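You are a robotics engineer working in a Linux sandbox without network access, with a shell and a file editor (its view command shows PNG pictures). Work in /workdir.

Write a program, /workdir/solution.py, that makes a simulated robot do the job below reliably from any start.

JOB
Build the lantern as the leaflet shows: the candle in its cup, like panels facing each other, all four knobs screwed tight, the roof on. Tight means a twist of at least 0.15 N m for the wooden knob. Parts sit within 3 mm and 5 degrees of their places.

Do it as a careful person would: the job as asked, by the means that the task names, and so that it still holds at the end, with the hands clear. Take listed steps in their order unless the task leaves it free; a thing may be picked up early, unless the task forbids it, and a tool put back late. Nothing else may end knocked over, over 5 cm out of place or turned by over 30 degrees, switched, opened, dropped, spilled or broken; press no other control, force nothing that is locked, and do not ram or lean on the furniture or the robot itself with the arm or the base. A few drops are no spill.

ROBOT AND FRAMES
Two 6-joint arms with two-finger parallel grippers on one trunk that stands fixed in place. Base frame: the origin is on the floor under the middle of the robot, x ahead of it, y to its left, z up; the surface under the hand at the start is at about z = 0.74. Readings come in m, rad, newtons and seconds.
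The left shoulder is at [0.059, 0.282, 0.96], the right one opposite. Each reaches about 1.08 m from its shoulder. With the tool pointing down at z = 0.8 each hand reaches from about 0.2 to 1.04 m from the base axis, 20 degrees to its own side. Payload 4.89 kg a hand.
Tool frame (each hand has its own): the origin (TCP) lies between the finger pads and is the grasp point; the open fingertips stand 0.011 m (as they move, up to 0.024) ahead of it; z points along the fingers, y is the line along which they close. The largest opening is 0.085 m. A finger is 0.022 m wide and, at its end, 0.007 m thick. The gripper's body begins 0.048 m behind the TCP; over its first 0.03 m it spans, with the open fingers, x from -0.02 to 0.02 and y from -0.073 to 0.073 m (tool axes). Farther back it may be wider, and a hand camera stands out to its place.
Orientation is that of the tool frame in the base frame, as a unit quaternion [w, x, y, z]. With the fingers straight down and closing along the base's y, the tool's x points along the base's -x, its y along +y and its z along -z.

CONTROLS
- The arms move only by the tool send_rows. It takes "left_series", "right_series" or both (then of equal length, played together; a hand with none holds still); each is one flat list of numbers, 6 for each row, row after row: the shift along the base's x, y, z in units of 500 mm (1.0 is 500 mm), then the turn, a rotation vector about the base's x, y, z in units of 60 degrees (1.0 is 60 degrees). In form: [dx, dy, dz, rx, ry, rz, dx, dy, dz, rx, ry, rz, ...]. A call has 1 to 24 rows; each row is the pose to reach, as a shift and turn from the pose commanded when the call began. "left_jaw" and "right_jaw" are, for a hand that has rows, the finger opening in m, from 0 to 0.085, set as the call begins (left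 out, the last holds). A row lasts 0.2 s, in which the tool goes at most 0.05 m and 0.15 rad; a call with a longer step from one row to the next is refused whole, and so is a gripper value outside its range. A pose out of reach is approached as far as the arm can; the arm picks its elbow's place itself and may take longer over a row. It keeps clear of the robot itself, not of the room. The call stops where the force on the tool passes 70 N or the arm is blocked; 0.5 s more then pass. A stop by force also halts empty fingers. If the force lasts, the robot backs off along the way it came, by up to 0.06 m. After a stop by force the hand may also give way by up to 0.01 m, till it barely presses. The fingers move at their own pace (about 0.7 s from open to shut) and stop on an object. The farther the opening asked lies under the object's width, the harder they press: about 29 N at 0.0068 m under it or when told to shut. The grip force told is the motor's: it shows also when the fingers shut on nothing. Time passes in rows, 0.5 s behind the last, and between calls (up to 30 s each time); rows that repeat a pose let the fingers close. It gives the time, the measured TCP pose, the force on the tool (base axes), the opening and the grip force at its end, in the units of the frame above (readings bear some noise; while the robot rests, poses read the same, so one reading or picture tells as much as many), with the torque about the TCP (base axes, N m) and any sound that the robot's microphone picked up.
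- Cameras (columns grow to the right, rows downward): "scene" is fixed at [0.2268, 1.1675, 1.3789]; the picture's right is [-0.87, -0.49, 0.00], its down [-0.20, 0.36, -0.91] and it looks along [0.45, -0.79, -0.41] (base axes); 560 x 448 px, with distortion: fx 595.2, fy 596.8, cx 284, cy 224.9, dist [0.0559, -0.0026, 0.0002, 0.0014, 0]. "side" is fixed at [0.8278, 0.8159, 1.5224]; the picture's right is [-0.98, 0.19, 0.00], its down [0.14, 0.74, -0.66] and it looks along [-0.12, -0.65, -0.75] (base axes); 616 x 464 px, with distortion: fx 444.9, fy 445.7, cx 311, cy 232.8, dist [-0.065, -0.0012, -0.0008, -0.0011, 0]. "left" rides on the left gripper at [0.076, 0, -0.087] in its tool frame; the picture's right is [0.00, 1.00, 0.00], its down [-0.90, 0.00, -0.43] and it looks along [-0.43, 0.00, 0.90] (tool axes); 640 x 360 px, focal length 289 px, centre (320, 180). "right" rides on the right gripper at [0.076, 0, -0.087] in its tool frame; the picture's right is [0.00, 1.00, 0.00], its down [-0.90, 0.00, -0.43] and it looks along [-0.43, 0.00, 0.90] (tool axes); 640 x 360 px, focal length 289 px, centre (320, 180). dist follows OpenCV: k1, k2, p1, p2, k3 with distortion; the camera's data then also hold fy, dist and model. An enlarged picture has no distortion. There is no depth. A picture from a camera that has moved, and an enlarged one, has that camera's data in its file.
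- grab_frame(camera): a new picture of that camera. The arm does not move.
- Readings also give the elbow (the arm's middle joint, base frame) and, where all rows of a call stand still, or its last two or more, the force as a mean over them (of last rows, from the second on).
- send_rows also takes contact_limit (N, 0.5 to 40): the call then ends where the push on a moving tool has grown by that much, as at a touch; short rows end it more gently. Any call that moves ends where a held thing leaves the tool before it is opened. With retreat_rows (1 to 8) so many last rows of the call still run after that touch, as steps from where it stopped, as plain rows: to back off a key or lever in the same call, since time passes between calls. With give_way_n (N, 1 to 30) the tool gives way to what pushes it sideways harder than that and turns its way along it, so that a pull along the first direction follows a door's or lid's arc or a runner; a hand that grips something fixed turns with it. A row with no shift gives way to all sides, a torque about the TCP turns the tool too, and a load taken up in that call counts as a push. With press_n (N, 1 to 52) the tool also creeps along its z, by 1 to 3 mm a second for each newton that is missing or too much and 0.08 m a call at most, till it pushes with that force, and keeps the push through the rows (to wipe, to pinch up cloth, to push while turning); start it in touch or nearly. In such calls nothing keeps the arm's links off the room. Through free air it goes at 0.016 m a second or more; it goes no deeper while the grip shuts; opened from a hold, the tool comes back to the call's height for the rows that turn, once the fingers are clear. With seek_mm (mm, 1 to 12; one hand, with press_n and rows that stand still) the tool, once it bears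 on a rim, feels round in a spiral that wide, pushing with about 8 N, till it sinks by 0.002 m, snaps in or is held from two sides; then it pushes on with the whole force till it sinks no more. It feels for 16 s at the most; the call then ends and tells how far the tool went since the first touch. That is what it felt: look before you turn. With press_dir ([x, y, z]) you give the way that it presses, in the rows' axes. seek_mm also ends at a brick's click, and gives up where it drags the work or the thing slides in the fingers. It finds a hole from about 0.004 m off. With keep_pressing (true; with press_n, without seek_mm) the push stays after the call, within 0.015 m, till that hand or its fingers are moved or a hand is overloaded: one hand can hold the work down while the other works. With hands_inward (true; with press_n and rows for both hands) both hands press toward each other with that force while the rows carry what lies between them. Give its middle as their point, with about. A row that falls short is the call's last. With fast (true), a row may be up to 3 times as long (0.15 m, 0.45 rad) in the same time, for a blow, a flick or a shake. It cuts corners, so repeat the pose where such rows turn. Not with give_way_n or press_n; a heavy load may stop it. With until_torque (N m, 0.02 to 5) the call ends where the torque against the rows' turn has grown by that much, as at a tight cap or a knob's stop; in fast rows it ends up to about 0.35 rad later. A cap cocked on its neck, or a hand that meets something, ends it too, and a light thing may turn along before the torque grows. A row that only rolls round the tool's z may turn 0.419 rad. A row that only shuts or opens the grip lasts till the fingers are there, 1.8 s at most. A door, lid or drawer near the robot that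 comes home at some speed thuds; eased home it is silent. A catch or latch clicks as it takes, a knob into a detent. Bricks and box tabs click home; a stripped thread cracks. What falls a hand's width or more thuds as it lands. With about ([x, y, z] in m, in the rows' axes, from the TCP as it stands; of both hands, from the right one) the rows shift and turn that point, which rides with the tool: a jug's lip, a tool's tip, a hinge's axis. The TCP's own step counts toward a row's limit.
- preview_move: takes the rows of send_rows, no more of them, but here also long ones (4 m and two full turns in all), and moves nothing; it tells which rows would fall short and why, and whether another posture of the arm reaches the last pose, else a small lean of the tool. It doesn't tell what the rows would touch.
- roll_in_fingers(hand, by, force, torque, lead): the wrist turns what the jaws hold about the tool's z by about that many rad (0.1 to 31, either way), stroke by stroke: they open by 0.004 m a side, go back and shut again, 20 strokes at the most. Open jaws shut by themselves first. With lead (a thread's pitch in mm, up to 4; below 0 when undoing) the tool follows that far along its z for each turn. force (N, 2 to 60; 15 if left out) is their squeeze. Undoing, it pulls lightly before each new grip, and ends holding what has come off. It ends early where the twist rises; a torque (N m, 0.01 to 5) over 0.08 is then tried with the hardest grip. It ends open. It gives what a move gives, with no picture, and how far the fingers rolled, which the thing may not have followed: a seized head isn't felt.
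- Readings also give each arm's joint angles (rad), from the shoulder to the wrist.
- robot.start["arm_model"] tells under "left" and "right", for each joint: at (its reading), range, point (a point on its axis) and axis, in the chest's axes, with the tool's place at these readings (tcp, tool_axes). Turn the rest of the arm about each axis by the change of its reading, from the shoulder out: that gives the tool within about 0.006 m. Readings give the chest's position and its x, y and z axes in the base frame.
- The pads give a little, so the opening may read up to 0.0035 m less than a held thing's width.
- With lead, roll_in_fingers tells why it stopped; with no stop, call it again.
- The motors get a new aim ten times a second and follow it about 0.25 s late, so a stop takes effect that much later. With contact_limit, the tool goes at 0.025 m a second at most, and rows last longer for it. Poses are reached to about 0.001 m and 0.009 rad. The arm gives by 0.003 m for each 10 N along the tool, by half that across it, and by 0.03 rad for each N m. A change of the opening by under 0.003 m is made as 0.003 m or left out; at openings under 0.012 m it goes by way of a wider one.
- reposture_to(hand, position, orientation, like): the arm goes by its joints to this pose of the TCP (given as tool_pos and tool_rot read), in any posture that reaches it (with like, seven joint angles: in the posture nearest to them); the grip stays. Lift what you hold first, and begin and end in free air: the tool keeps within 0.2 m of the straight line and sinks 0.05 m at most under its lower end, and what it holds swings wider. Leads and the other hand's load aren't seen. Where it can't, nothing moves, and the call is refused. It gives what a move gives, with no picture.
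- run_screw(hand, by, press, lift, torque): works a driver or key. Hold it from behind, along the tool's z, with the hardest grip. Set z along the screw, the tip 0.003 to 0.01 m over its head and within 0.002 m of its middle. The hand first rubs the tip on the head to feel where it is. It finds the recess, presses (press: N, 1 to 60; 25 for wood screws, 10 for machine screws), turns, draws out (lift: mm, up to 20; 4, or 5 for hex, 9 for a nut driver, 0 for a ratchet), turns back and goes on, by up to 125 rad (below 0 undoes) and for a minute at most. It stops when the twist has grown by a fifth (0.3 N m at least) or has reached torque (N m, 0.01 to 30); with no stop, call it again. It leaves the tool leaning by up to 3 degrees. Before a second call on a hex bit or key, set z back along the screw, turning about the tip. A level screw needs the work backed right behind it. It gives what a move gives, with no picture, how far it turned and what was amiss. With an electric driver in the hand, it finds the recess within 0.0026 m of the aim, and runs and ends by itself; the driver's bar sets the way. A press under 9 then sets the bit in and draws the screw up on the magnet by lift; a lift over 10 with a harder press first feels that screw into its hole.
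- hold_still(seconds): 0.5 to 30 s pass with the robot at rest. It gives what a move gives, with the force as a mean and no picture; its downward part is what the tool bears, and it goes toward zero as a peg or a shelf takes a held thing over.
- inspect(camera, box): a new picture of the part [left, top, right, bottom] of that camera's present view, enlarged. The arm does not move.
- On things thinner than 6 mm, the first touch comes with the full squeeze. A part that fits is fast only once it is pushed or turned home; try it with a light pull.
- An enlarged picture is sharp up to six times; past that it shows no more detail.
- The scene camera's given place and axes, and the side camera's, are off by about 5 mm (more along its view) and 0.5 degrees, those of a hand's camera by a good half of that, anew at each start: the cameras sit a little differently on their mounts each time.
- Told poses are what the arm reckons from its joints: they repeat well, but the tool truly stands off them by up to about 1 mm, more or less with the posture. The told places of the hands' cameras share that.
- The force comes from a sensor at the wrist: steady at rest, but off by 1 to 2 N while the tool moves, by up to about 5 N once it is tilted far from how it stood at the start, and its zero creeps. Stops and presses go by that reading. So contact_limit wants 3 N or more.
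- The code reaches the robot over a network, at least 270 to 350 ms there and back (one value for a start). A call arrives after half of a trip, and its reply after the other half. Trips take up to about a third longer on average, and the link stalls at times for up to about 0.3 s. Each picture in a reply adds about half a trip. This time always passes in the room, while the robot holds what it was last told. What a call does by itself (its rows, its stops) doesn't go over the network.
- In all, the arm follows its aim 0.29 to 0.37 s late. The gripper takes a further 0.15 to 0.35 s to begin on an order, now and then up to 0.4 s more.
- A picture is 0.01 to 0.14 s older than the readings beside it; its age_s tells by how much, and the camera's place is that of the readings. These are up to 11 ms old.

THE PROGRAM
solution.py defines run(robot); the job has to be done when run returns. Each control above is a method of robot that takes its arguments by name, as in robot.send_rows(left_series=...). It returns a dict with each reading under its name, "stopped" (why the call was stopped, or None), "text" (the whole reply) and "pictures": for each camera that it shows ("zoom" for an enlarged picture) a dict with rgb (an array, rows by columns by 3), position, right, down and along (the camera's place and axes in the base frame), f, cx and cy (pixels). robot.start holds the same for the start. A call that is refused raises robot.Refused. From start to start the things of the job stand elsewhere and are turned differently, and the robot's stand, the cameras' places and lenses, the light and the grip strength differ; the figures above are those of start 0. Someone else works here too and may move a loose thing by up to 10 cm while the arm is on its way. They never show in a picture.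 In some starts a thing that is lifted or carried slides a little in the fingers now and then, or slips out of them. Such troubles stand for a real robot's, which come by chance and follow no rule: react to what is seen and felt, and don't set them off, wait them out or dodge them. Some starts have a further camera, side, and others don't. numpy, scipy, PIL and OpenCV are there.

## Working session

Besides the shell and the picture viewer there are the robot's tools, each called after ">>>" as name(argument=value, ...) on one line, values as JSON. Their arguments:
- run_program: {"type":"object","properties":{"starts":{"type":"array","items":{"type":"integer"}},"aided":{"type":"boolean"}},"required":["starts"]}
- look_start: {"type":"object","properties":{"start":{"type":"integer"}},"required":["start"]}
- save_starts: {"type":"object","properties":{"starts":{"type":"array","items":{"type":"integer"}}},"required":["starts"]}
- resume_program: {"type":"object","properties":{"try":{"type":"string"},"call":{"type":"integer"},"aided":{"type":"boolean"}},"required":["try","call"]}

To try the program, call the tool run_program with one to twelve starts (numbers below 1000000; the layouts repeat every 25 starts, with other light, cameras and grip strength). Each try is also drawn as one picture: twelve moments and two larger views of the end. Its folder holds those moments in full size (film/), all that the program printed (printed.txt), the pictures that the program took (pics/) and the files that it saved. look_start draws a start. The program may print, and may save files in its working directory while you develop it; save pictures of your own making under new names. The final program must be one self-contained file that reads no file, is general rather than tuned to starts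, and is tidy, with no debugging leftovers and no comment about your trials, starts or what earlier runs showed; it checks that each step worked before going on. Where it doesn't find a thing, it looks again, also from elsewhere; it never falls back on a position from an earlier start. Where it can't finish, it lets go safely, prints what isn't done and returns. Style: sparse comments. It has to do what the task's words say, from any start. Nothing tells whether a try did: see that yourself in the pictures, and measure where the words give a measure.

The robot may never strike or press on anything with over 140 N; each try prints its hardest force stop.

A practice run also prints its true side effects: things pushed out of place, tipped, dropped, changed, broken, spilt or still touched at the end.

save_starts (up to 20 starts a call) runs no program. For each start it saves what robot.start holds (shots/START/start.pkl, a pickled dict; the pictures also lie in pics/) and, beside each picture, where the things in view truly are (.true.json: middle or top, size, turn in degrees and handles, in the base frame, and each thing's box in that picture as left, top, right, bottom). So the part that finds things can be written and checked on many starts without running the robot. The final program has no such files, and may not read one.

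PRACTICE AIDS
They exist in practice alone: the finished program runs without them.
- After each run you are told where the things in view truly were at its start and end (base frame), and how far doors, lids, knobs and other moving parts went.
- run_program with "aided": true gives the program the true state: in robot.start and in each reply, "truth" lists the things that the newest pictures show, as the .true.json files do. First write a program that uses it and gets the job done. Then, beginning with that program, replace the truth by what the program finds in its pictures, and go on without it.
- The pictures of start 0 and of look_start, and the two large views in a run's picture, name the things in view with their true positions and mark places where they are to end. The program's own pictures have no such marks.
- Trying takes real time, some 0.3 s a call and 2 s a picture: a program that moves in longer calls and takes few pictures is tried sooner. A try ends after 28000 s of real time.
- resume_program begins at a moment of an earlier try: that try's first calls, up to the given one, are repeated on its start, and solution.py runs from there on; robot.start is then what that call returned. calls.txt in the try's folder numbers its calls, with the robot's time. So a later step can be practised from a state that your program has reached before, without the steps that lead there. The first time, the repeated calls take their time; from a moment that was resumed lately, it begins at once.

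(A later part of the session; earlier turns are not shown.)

View /workdir/m2.png

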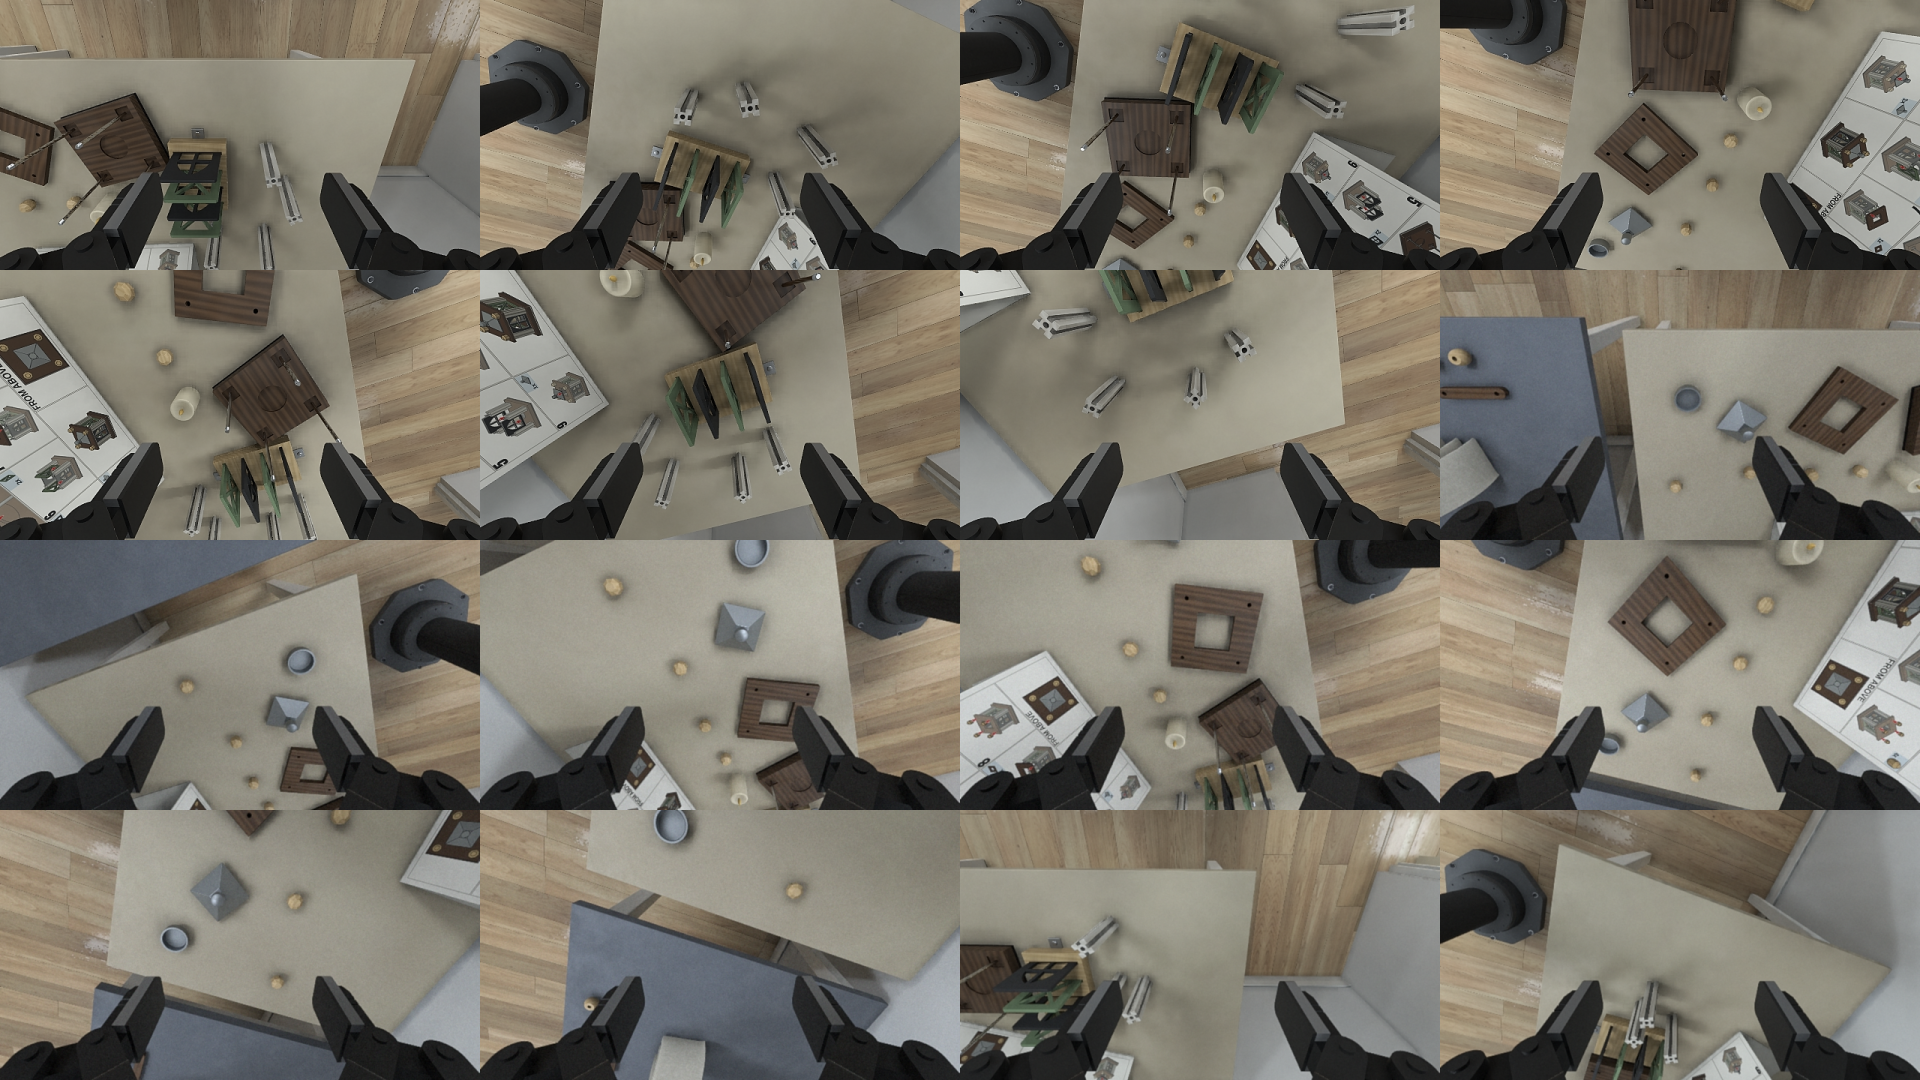

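```bash
cd /workdir && ls -la . src dev runs && cat src/a_geometry.py
```

```text
.:
total 23116
drwxr-xr-x  8 agent agent    4096 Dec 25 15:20 .
drwxr-xr-x 22 root  root     4096 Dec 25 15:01 ..
drwxr-xr-x  2 agent agent    4096 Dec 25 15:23 dev
-rw-r--r--  1 agent agent     739 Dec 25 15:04 lay.py
-rw-r--r--  1 agent agent 2239443 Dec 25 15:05 m.png
-rw-r--r--  1 agent agent 1445125 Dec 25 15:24 m1.png
-rw-r--r--  1 agent agent 1790746 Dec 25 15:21 m16.png
-rw-r--r--  1 agent agent 1778077 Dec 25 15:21 m19.png
-rw-r--r--  1 agent agent 2975110 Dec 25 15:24 m2.png
-rw-r--r--  1 agent agent 1710947 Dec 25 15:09 m3.png
-rw-r--r--  1 agent agent 1694509 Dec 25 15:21 m4.png
-rw-r--r--  1 agent agent 1718731 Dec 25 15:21 m6.png
-rw-r--r--  1 agent agent 4164595 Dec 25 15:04 m_scene.png
-rw-r--r--  1 agent agent 4083005 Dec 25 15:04 m_side.png
-rw-r--r--  1 agent agent     521 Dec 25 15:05 mont.py
drwxr-xr-x  2 agent agent    4096 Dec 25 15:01 pics
drwxr-xr-x  9 agent agent    4096 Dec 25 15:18 runs
drwxr-xr-x 27 agent agent    4096 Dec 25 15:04 shots
-rw-r--r--  1 agent agent    4209 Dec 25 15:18 solution.py
drwxr-xr-x  2 agent agent    4096 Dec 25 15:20 src
drwxr-xr-x  3 agent agent    4096 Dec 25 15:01 start0

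dev:
total 64
drwxr-xr-x 2 agent agent 4096 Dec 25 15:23 .
drwxr-xr-x 8 agent agent 4096 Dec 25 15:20 ..
-rw-r--r-- 1 agent agent 1224 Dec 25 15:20 cal.py
-rw-r--r-- 1 agent agent 1322 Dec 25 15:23 cal2.py
-rw-r--r-- 1 agent agent  958 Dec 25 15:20 common.py
-rw-r--r-- 1 agent agent 7185 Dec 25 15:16 dims.py
-rw-r--r-- 1 agent agent 2547 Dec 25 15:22 dims2.py
-rw-r--r-- 1 agent agent 1515 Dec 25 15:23 dims3.py
-rw-r--r-- 1 agent agent 2819 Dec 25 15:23 dims4.py
-rw-r--r-- 1 agent agent 1749 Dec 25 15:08 ex_lib.py
-rw-r--r-- 1 agent agent 1596 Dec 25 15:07 kin.py
-rw-r--r-- 1 agent agent 1461 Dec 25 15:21 mounts.pkl
-rw-r--r-- 1 agent agent 1560 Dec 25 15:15 ortho.py
-rw-r--r-- 1 agent agent  423 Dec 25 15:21 pads.py
-rw-r--r-- 1 agent agent 3317 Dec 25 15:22 shapes0.py

runs:
total 36
drwxr-xr-x 9 agent agent 4096 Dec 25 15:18 .
drwxr-xr-x 8 agent agent 4096 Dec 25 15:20 ..
drwxr-xr-x 4 agent agent 4096 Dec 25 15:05 003_start0
drwxr-xr-x 4 agent agent 4096 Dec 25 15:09 004_start0
drwxr-xr-x 4 agent agent 4096 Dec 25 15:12 005_start0
drwxr-xr-x 4 agent agent 4096 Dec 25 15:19 006_start16
drwxr-xr-x 4 agent agent 4096 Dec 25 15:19 006_start19
drwxr-xr-x 4 agent agent 4096 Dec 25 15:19 006_start4
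drwxr-xr-x 4 agent agent 4096 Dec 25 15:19 006_start6

src:
total 36
drwxr-xr-x 2 agent agent  4096 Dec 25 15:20 .
drwxr-xr-x 8 agent agent  4096 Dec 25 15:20 ..
-rw-r--r-- 1 agent agent  6786 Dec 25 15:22 a_geometry.py
-rw-r--r-- 1 agent agent  1987 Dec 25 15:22 b_parts.py
-rw-r--r-- 1 agent agent 13258 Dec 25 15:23 c_vision.py
"""Builds the lantern kit: cup, candle, posts, panels, top frame, knobs and roof."""
import copy
import functools
import itertools

import cv2
import numpy as np
from scipy import ndimage
from scipy.spatial import ConvexHull
from scipy.spatial.transform import Rotation

MM = 0.001
DEG = np.pi / 180
TABLE = 0.74
HANDS = ("left", "right")
UP = np.array([0.0, 0.0, 1.0])


# ---------------------------------------------------------------- poses

def pose(position=(0, 0, 0), turn=(0, 0, 0)):
    T = np.eye(4)
    T[:3, :3] = Rotation.from_rotvec(turn).as_matrix()
    T[:3, 3] = position
    return T


def shift(x=0.0, y=0.0, z=0.0):
    T = np.eye(4)
    T[:3, 3] = x, y, z
    return T


def turn_about(axis, angle):
    i, j = (axis + 1) % 3, (axis + 2) % 3
    T = np.eye(4)
    T[i, i] = T[j, j] = np.cos(angle)
    T[j, i] = np.sin(angle)
    T[i, j] = -T[j, i]
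    return T


def rot_x(angle):
    return turn_about(0, angle)


def rot_y(angle):
    return turn_about(1, angle)


def rot_z(angle):
    return turn_about(2, angle)


def inv(T):
    out = np.eye(4)
    out[:3, :3] = T[:3, :3].T
    out[:3, 3] = -T[:3, :3].T @ T[:3, 3]
    return out


def apply(T, points):
    return np.asarray(points) @ T[:3, :3].T + T[:3, 3]


def offset(A, B):
    """Shift and turn that take A to B, in the axes both are given in."""
    return np.r_[B[:3, 3] - A[:3, 3], Rotation.from_matrix(B[:3, :3] @ A[:3, :3].T).as_rotvec()]


def moved(T, twist):
    out = pose(turn=twist[3:]) @ T
    out[:3, 3] = T[:3, 3] + twist[:3]
    return out


def raised(T, height):
    return shift(z=height) @ T


def heading(T):
    return np.arctan2(T[1, 0], T[0, 0])


def lean(T):
    return np.arccos(np.clip(T[2, 2], -1, 1))


def wrap(angle, period=2 * np.pi):
    return (angle + period / 2) % period - period / 2


def norm(v):
    return np.linalg.norm(v, axis=-1)


# ---------------------------------------------------------------- shapes

def ring(radius, z, sides=32, at=(0, 0)):
    a = (np.arange(sides) + 0.5) * 2 * np.pi / sides
    return np.c_[at[0] + radius * np.cos(a), at[1] + radius * np.sin(a), np.full(sides, z)]


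def square(side, z, at=(0, 0)):
    return ring(side / np.sqrt(2), z, 4, at)


def box(xs, ys, zs):
    return np.array(list(itertools.product(xs, ys, zs)), float)


def loop(points):
    return list(zip(points, np.roll(points, -1, axis=0)))


def facets(*rings):
    """The edges of a faceted body through these rings."""
    return sum((loop(r) for r in rings), []) + [e for a, b in zip(rings, rings[1:]) for e in zip(a, b)]


def quarters(points):
    return [apply(rot_z(k * np.pi / 2), points) for k in range(4)]


class Solid:
    """A convex body, as its bounding planes."""

    def __init__(self, vertices):
        self.vertices = vertices
        planes = ConvexHull(vertices).equations
        self.planes = planes[np.unique(planes.round(6), axis=0, return_index=True)[1]]
        self.middle = vertices.mean(0)
        self.radius = norm(vertices - self.middle).max()

    def distance(self, points):
        return (points @ self.planes[:, :3].T + self.planes[:, 3]).max(-1)

    def hides(self, eye, points, margin):
        rays = points - eye
        to_middle = self.middle - eye
        near = np.flatnonzero(norm(np.cross(rays, to_middle)) < (self.radius + abs(margin)) * norm(rays))
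        hidden = np.zeros(len(points), bool)
        if len(near):
            height = self.planes[:, :3] @ eye + self.planes[:, 3] - margin
            rate = rays[near] @ self.planes[:, :3].T
            rate[np.abs(rate) < 1e-12] = 1e-12
            t = -height / rate
            hidden[near] = np.where(rate < 0, t, 0).max(1).clip(0) < np.where(rate > 0, t, 1).min(1).clip(None, 1)
        return hidden


class Shape:
    """A rigid part, given in mm: convex solids, crisp edges, and upright cones whose outline shows."""

    def __init__(self, solids, edges=(), cones=(), spacing=3.0, period=90, pitch=6.0):
        self.solids = [Solid(np.asarray(v, float) * MM) for v in solids]
        self.cones = np.array(cones, float).reshape(-1, 6) * MM
        self.spacing = spacing * MM
        self.period = period * DEG
        self.vertices = np.vstack([s.vertices for s in self.solids])
        self.middle = (self.vertices.min(0) + self.vertices.max(0)) / 2
        self.radius = norm(self.vertices - self.middle).max()
        self.height = self.vertices[:, 2].max()
        self.points, self.tangents = self.sample([(np.multiply(a, MM), np.multiply(b, MM)) for a, b in edges])
        self.pitch = pitch * MM

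    def sample(self, edges):
        points, tangents = [np.zeros((0, 3))], [np.zeros((0, 3))]
        for a, b in edges:
            n = max(1, int(norm(b - a) / self.spacing + 0.37))
            points.append(a + np.outer((np.arange(n) + 0.5) / n, b - a))
            tangents.append(np.tile((b - a) / norm(b - a), (n, 1)))
        return np.vstack(points), np.vstack(tangents)

    def skin(self):
        """Points all over the surface, for collision checks."""
        clouds = []
        for solid in self.solids:
            for a, b, c in solid.vertices[ConvexHull(solid.vertices).simplices]:
                n = int(2 * max(norm(b - a), norm(c - a), norm(c - b)) / self.pitch) + 1
                i, j = np.triu_indices(n + 1)
                clouds.append(a + np.outer(i / n, b - a) + np.outer((j - i) / n, c - a))
        cloud = np.vstack(clouds)
        keep = np.unique(np.floor(cloud / self.pitch).astype(int), axis=0, return_index=True)[1]
        return np.vstack([self.vertices, cloud[keep]])

    def hides(self, eye, points, margin):
        hidden = np.zeros(len(points), bool)
        for solid in self.solids:
            hidden |= solid.hides(eye, points, margin)
        return hidden

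    def distance(self, points):
        return np.min([s.distance(points) for s in self.solids], axis=0)

    def outline(self, eye):
        """Points and tangents of the edges that are seen from eye (in the shape's frame)."""
        lines = []
        for x, y, r0, z0, r1, z1 in self.cones:
            dx, dy = eye[0] - x, eye[1] - y
            cosine = (r0 + (r1 - r0) * (eye[2] - z0) / (z1 - z0)) / max(np.hypot(dx, dy), 1e-9)
            if abs(cosine) < 1:
                for a in np.arctan2(dy, dx) + np.array([-1, 1]) * np.arccos(cosine):
                    lines.append([np.array([x + r * np.cos(a), y + r * np.sin(a), z]) for r, z in ((r0, z0), (r1, z1))])
        points, tangents = self.sample(lines)
        points, tangents = np.vstack([self.points, points]), np.vstack([self.tangents, tangents])
        rays = points - eye
        seen = ~self.hides(eye, points, -0.1 * MM) & (norm(np.cross(rays, tangents)) > 0.15 * norm(rays))
        return points[seen], tangents[seen]
```

```bash
cd /workdir && cat src/b_parts.py src/c_vision.py
```

```text
# ---------------------------------------------------------------- the gripper and the kit

def fingertip(opening):
    """How far the fingertips stand ahead of the tool's origin."""
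    return np.sqrt(0.0572 ** 2 - (opening / 2 - 0.005) ** 2) - 0.0327


def finger_solids(opening_mm):
    y, tip = opening_mm / 2, fingertip(opening_mm * MM) / MM
    knuckle = 62 + 8 * (opening_mm / 85) ** 0.5
    finger = [box((-11, 11), (y, y + 7), (tip - 37.5, tip)),
              box((-8, 8), (y + 7, y + 13.5), (tip - 40, tip - 6)),
              np.vstack([box((-14, 14), (y + 3, y + 14), (tip - 39,)), box((-18, 18), (y + 2, y + 34), (tip - 48,)),
                         box((-20, 20), (6, knuckle), (-62 - y / 2, -78 - y / 3))])]
    return finger + [v * [1, -1, 1] for v in finger]


@functools.cache
def fingers(opening_mm):
    return Shape(finger_solids(opening_mm))


@functools.cache
def gripper(opening_mm):
    """Fingers, palm, wrist and camera in the tool frame."""
    palm = np.vstack([box((-20, 20), (-20, 20), (-48,)), box((-20, 20), (-42, 42), (-75, -100))])
    wrist = np.vstack([ring(39, -99, 12), ring(41, -300, 12)])
    camera = np.vstack([box((64, 99), (-13, 13), (-82, -115)), box((36,), (-6, 6), (-115, -128))])
    return Shape(finger_solids(opening_mm) + [palm, wrist, camera, box((-56, -30), (-15, 15), (-82, -121))], pitch=8)


def make_pads():
    """The edges of the wide open finger pads that the hand's own camera sees."""
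    a = np.linspace(0, np.pi / 2, 4)
    corner = np.c_[6.4 + 4.55 * np.cos(a), 0 * a, 5.45 + 4.55 * np.sin(a)]
    rim = np.vstack([(10.95, 0, -27.5), corner, corner[::-1] * [-1, 1, 1], (-10.95, 0, -14)])
    edges = []
    for side in (1, -1):
        face, inner, outer = (rim + [0, side * y, 0] for y in (42.92, 44.64, 49.72))
        edges += loop(face)[4:9] + [inner[:2], outer[:2], (inner[0], outer[0]), (inner[2], outer[2])]
    return Shape([box((-20, 20), (-20, 20), (-200, -160))], edges, spacing=1.2)


PADS = make_pads()


# ---------------------------------------------------------------- pictures and model fitting

CAMERA_PITCH = 25.48 * DEG
MOUNT = shift(0.0763, 0, -0.0872) @ rot_y(-CAMERA_PITCH) @ rot_z(np.pi / 2)
MOUNT_SPREAD = np.array([3 * MM] * 3 + [0.3 * DEG] * 3)
RESTING = np.array([0.02, 0.02, 0.001, 0.002, 0.002, 0.3])


class View:
    """A hand camera's picture, with the tool's pose and the camera's true place on the tool."""

    def __init__(self, picture, mount, opening):
        told = np.eye(4)
        told[:3, :3] = Rotation.from_matrix(np.c_[picture["right"], picture["down"], picture["along"]]).as_matrix()
        told[:3, 3] = picture["position"]
        self.tool = told @ inv(MOUNT)
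        self.mount = mount
        self.fingers = fingers(round(max(opening, 0) / MM))
        self.f = picture["f"]
        self.centre = np.array([picture["cx"], picture["cy"]]) - 0.5
        self.rgb = np.asarray(picture["rgb"])
        self.size = np.array(self.rgb.shape[1::-1])
        self.image = cv2.GaussianBlur(self.rgb.astype(np.float32), (0, 0), 0.8)
        self.edges, self.noise = self.find_edges()
        self.fields = {}

    @property
    def camera(self):
        return self.tool @ self.mount

    def in_tool(self):
        """The same picture, with the tool's frame for the world."""
        view = copy.copy(self)
        view.tool = np.eye(4)
        return view

    def project(self, points):
        q = apply(inv(self.camera), points)
        return q[..., :2] / np.maximum(q[..., 2:], 1e-4) * self.f + self.centre

    def scale(self, point):
        """Pixels to the metre at this point."""
        return self.f / max(apply(inv(self.camera), point)[2], 0.02)

    def shows(self, pixels, border=3):
        return (pixels > border).all(-1) & (pixels < self.size - 1 - border).all(-1)

    def read(self, image, pixels):
        grid = pixels.reshape(len(pixels), -1, 2).astype(np.float32)
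        out = cv2.remap(image, grid, None, cv2.INTER_LINEAR, borderMode=cv2.BORDER_REPLICATE)
        return out.reshape(pixels.shape[:-1] + image.shape[2:])

    def find_edges(self):
        """Thin edges as unit vectors of twice their normal's angle, and the noise in the gradient."""
        gx, gy = (cv2.Sobel(self.image, cv2.CV_32F, *d, scale=1 / 8) for d in ((1, 0), (0, 1)))
        double = np.dstack([(gx * gx - gy * gy).sum(2), 2 * (gx * gy).sum(2)])
        power = norm(double) + 1e-6
        noise = max(1.0, 3 * float(np.sqrt(np.quantile(power[::4, ::4], 0.3))))
        angle = np.arctan2(double[..., 1], double[..., 0]) / 2
        x, y = np.meshgrid(*(np.arange(n, dtype=np.float32) for n in self.size))
        ridge = np.ones(power.shape, bool)
        for s in (-1, 1):
            ridge &= power >= cv2.remap(power, x + s * np.cos(angle), y + s * np.sin(angle), cv2.INTER_LINEAR)
        return double * (ridge / (power + 4 * noise ** 2))[..., None], noise

    def free_of_gripper(self):
        if "free" not in self.fields:
            free = np.ones(self.rgb.shape[:2], np.uint8)
            for solid in self.fingers.solids:
                corners = self.project(apply(self.tool, solid.vertices)).clip(-2e4, 2e4)
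                cv2.fillConvexPoly(free, cv2.convexHull(corners.astype(np.int32)), 0)
            self.fields["free"] = cv2.erode(free, np.ones((2 * int(self.f / 100) + 1,) * 2, np.uint8))
        return self.fields["free"]

    def field(self, blur, masked):
        """Edges spread over some pixels; the third channel tells where the picture counts."""
        blur = 2 ** (np.round(2 * np.log2(max(blur, 0.8))) / 2)
        if (blur, masked) not in self.fields:
            free = self.free_of_gripper().astype(np.float32) if masked else np.ones(self.rgb.shape[:2], np.float32)
            free[[0, -1]] = free[:, [0, -1]] = 0
            spread = cv2.GaussianBlur(self.edges * free[..., None], (0, 0), blur) * float(2.5 * blur)
            self.fields[blur, masked] = np.dstack([spread * (free / np.maximum(norm(spread), 1))[..., None], free])
        return self.fields[blur, masked]

    def normals(self, points, tangents):
        along = self.project(points + 1e-4 * tangents) - self.project(points)
        return along[:, ::-1] * [1, -1] / np.maximum(norm(along), 1e-9)[:, None]

    def nearest_edges(self, pixels, normals, reach):
        """Distance along each normal to the best edge, and how clear that edge is (0 to 1)."""
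        steps = np.arange(-2 * np.ceil(reach) - 3, 2 * np.ceil(reach) + 4) / 2
        tangents = normals[:, ::-1] * [1, -1]
        grid = (pixels[:, None, None] + steps[:, None, None] * normals[:, None, None]
                + np.arange(-2, 3)[:, None] * tangents[:, None, None])
        profile = self.read(self.image, grid).mean(2)
        slope = norm(profile[:, 2:] - profile[:, :-2])
        before, here, after = slope[:, :-2], slope[:, 1:-1], slope[:, 2:]
        steps = steps[2:-2]
        merit = (here >= after) * (here > before) * here / (here + 6 * self.noise) * np.exp(-(steps / reach) ** 2)
        best = np.arange(len(pixels)), merit.argmax(1)
        before, here, after = before[best], here[best], after[best]
        distance = steps[best[1]] + 0.25 * ((before - after) / np.minimum(before - 2 * here + after, -1e-6)).clip(-1, 1)
        return distance, (merit[best] > 0) * here ** 2 / (here ** 2 + (1.5 * self.noise) ** 2)


def visible_outline(view, shape, T, others):
    eye = view.camera[:3, 3]
    points, tangents = shape.outline(apply(inv(T), eye))
    world = apply(T, points)
    seen = view.shows(view.project(world)) if len(points) else np.zeros(0, bool)
    for other, P in others + ([] if shape is PADS else [(view.fingers, view.tool)]):
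        if seen.any():
            back = inv(P)
            seen[seen] = ~other.hides(apply(back, eye), apply(back, world[seen]), 0.7 * MM)
    return points[seen], tangents[seen]


def edge_support(view, points, tangents, shifts, blur, masked):
    """Summed edge response, and the number of points that count, for each shift of an outline."""
    field = view.field(blur, masked)
    nx, ny = view.normals(points + shifts.mean(0), tangents).T
    back = inv(view.camera)
    a, b = apply(back, points).astype(np.float32), (shifts @ back[:3, :3].T).astype(np.float32)
    zoom = np.float32(view.f) / np.maximum(a[:, 2] + b[:, 2:], np.float32(0.01))
    u, v = ((a[:, k] + b[:, k:k + 1]) * zoom + np.float32(view.centre[k]) for k in (0, 1))
    found = cv2.remap(field, u, v, cv2.INTER_LINEAR)
    return found[..., 0] @ (nx * nx - ny * ny) + found[..., 1] @ (2 * nx * ny), found[..., 2].sum(1)


def best_guess(views, shape, guesses, shifts, step, others, masked=True):
    """Of all the guessed poses, each under all the shifts, the one that most edges agree with."""
    best, most = guesses[0], -np.inf
    for T in guesses:
        support, count = np.zeros(len(shifts)), np.zeros(len(shifts))
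        for view in views:
            points, tangents = visible_outline(view, shape, T, others)
            if len(points) > 4:
                thin = slice(None, None, 1 + len(points) // 300)
                s, n = edge_support(view, apply(T, points[thin]), tangents[thin] @ T[:3, :3].T, shifts,
                                    0.6 * step * view.scale(apply(T, shape.middle)), masked)
                support += s
                count += n
        merit = support / np.maximum(count, 0.7 * count.max() + 1)
        if merit.max() > most:
            best, most = shift(*shifts[merit.argmax()]) @ T, merit.max()
    return best


def grid(reach, step, a=(1, 0, 0), b=(0, 1, 0)):
    ticks = np.arange(-round(reach / step), round(reach / step) + 1) * step
    return (ticks[:, None, None] * np.asarray(a) + ticks[:, None] * np.asarray(b)).reshape(-1, 3)


class Matches:
    """Edge points of a shape, each with the line in the picture that it was found on."""

    def __init__(self, view, shape, T, others, reach):
        self.view = view
        self.points, tangents = visible_outline(view, shape, T, others)
        if not len(self.points):
            return
        world = apply(T, self.points)
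        pixels = view.project(world)
        self.normals = view.normals(world, tangents @ T[:3, :3].T)
        reach = max(2.0, reach * view.scale(world.mean(0)))
        distance, self.clear = view.nearest_edges(pixels, self.normals, reach)
        self.lines = (pixels * self.normals).sum(1) + distance
        self.width = reach / 2

    def equations(self, T):
        """Residuals (pixels), their weights, and their change with the point's place."""
        camera = self.view.camera
        world = apply(T, self.points)
        q = apply(inv(camera), world)
        residual = self.lines - (self.view.project(world) * self.normals).sum(1)
        slope = np.c_[self.normals, -(self.normals * q[:, :2]).sum(1) / q[:, 2]] * self.view.f / q[:, 2:]
        return residual, self.clear / (1 + (residual / self.width) ** 2) ** 2, slope @ camera[:3, :3].T, world


class Fit:
    """A shape's pose, fitted to the edges in some views; quality is the share of its edges found."""

    def __init__(self, views, shape, T, spread=RESTING, others=(), reach=1.5 * MM, prior=None, axes=None):
        prior = T if prior is None else prior
        axes = np.kron(np.eye(2), np.eye(3) if axes is None else axes)
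        stiffness = axes @ np.diag(spread ** -2.0) @ axes.T
        self.pose, self.quality, self.count = T, 0.0, 0
        for share in (1, 0.7, 0.45, 0.3, 0.2):
            self.matches = [m for m in (Matches(v, shape, self.pose, list(others), share * reach) for v in views)
                            if len(m.points)]
            if not self.matches:
                return
            for _ in range(3):
                A, b = stiffness.copy(), stiffness @ offset(self.pose, prior)
                for match in self.matches:
                    residual, weight, slope, world = match.equations(self.pose)
                    J = np.c_[slope, np.cross(world - self.pose[:3, 3], slope)]
                    A += J.T @ (J * weight[:, None]) / 2
                    b += J.T @ (weight * residual) / 2
                self.pose = moved(self.pose, np.linalg.solve(A, b))
        for match in self.matches:
            match.trust = match.equations(self.pose)[1]
        weights = np.concatenate([m.trust for m in self.matches])
        self.quality, self.count = weights.mean(), len(weights)


def locate(views, shape, T, reach, swing, others=(), spread=RESTING):
    """Fits a shape that lies within reach (m) and swing (rad) of pose T, at that height."""
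    others = list(others)
    step = max(reach / 14, 0.6 * MM, 0.8 / max(v.scale(T[:3, 3]) for v in views))
    while True:
        width = max(norm(shape.vertices[:, :2]).max(), shape.radius * np.sin(lean(T)))
        turns = round(swing * width / step / 1.5)
        guesses = [moved(T, [0, 0, 0, 0, 0, a]) for a in np.arange(-turns, turns + 1) * swing / max(turns, 1)]
        T = best_guess(views, shape, guesses, grid(reach, step), step, others)
        if step <= 1.5 * MM:
            return Fit(views, shape, T, spread, others, 1.5 * step + 0.5 * MM)
        reach, swing, step = 2 * step, min(swing, 3 * step / width), max(step / 3, 1.2 * MM)


def calibrate(mount, groups):
    """Corrects a camera's mount (in place) from groups of fits; each group saw one thing at rest."""
    poses = [fits[0].pose for fits, _, _ in groups]
    size = 6 + 6 * len(groups)
    for width in (30, 10, 4, 2, 1.5, 1.5):
        A, b = np.zeros((size, size)), np.zeros(size)
        A[:6, :6] = np.diag(MOUNT_SPREAD ** -2.0)
        b[:6] = A[:6, :6] @ offset(mount, MOUNT)
        for k, (fits, prior, spread) in enumerate(groups):
            own = np.arange(6 + 6 * k, 12 + 6 * k)
            A[own, own] = spread ** -2.0
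            b[own] = spread ** -2.0 * offset(poses[k], prior)
            both = np.r_[0:6, own]
            for fit in fits:
                for match in fit.matches:
                    residual, _, slope, world = match.equations(poses[k])
                    weight = match.trust / (1 + (residual / width) ** 2) * 30 / max(match.trust.sum(), 30)
                    tool, eye = match.view.tool[:3, :3], match.view.camera[:3, 3]
                    J = np.c_[-slope @ tool, -np.cross(world - eye, slope) @ tool,
                              slope, np.cross(world - poses[k][:3, 3], slope)]
                    A[np.ix_(both, both)] += J.T @ (J * weight[:, None])
                    b[both] += J.T @ (weight * residual)
        change = np.linalg.solve(A, b)
        mount[:] = moved(mount, change[:6])
        poses = [moved(T, change[6 + 6 * k:12 + 6 * k]) for k, T in enumerate(poses)]
    return poses


def fit_pads(views):
    """Finds the open pads in the hand's own pictures, as a group for calibrate."""
    views = [v.in_tool() for v in views]
    spread = np.array([3 * MM] * 3 + [0.3 * DEG] * 3)
    guesses = [best_guess(views, PADS, [shift(z=z)], grid(13 * MM, 0.6 * MM), 0.6 * MM, [], masked=False)
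               for z in np.arange(-12, 13, 1.5) * MM]
    best = max((Fit(views, PADS, T, spread, reach=0.8 * MM) for T in guesses), key=lambda fit: fit.quality)
    return [Fit(views, PADS, best.pose, spread, reach=0.6 * MM)], np.eye(4), np.array([0.1 * MM] * 3 + [0.002] * 3)
```

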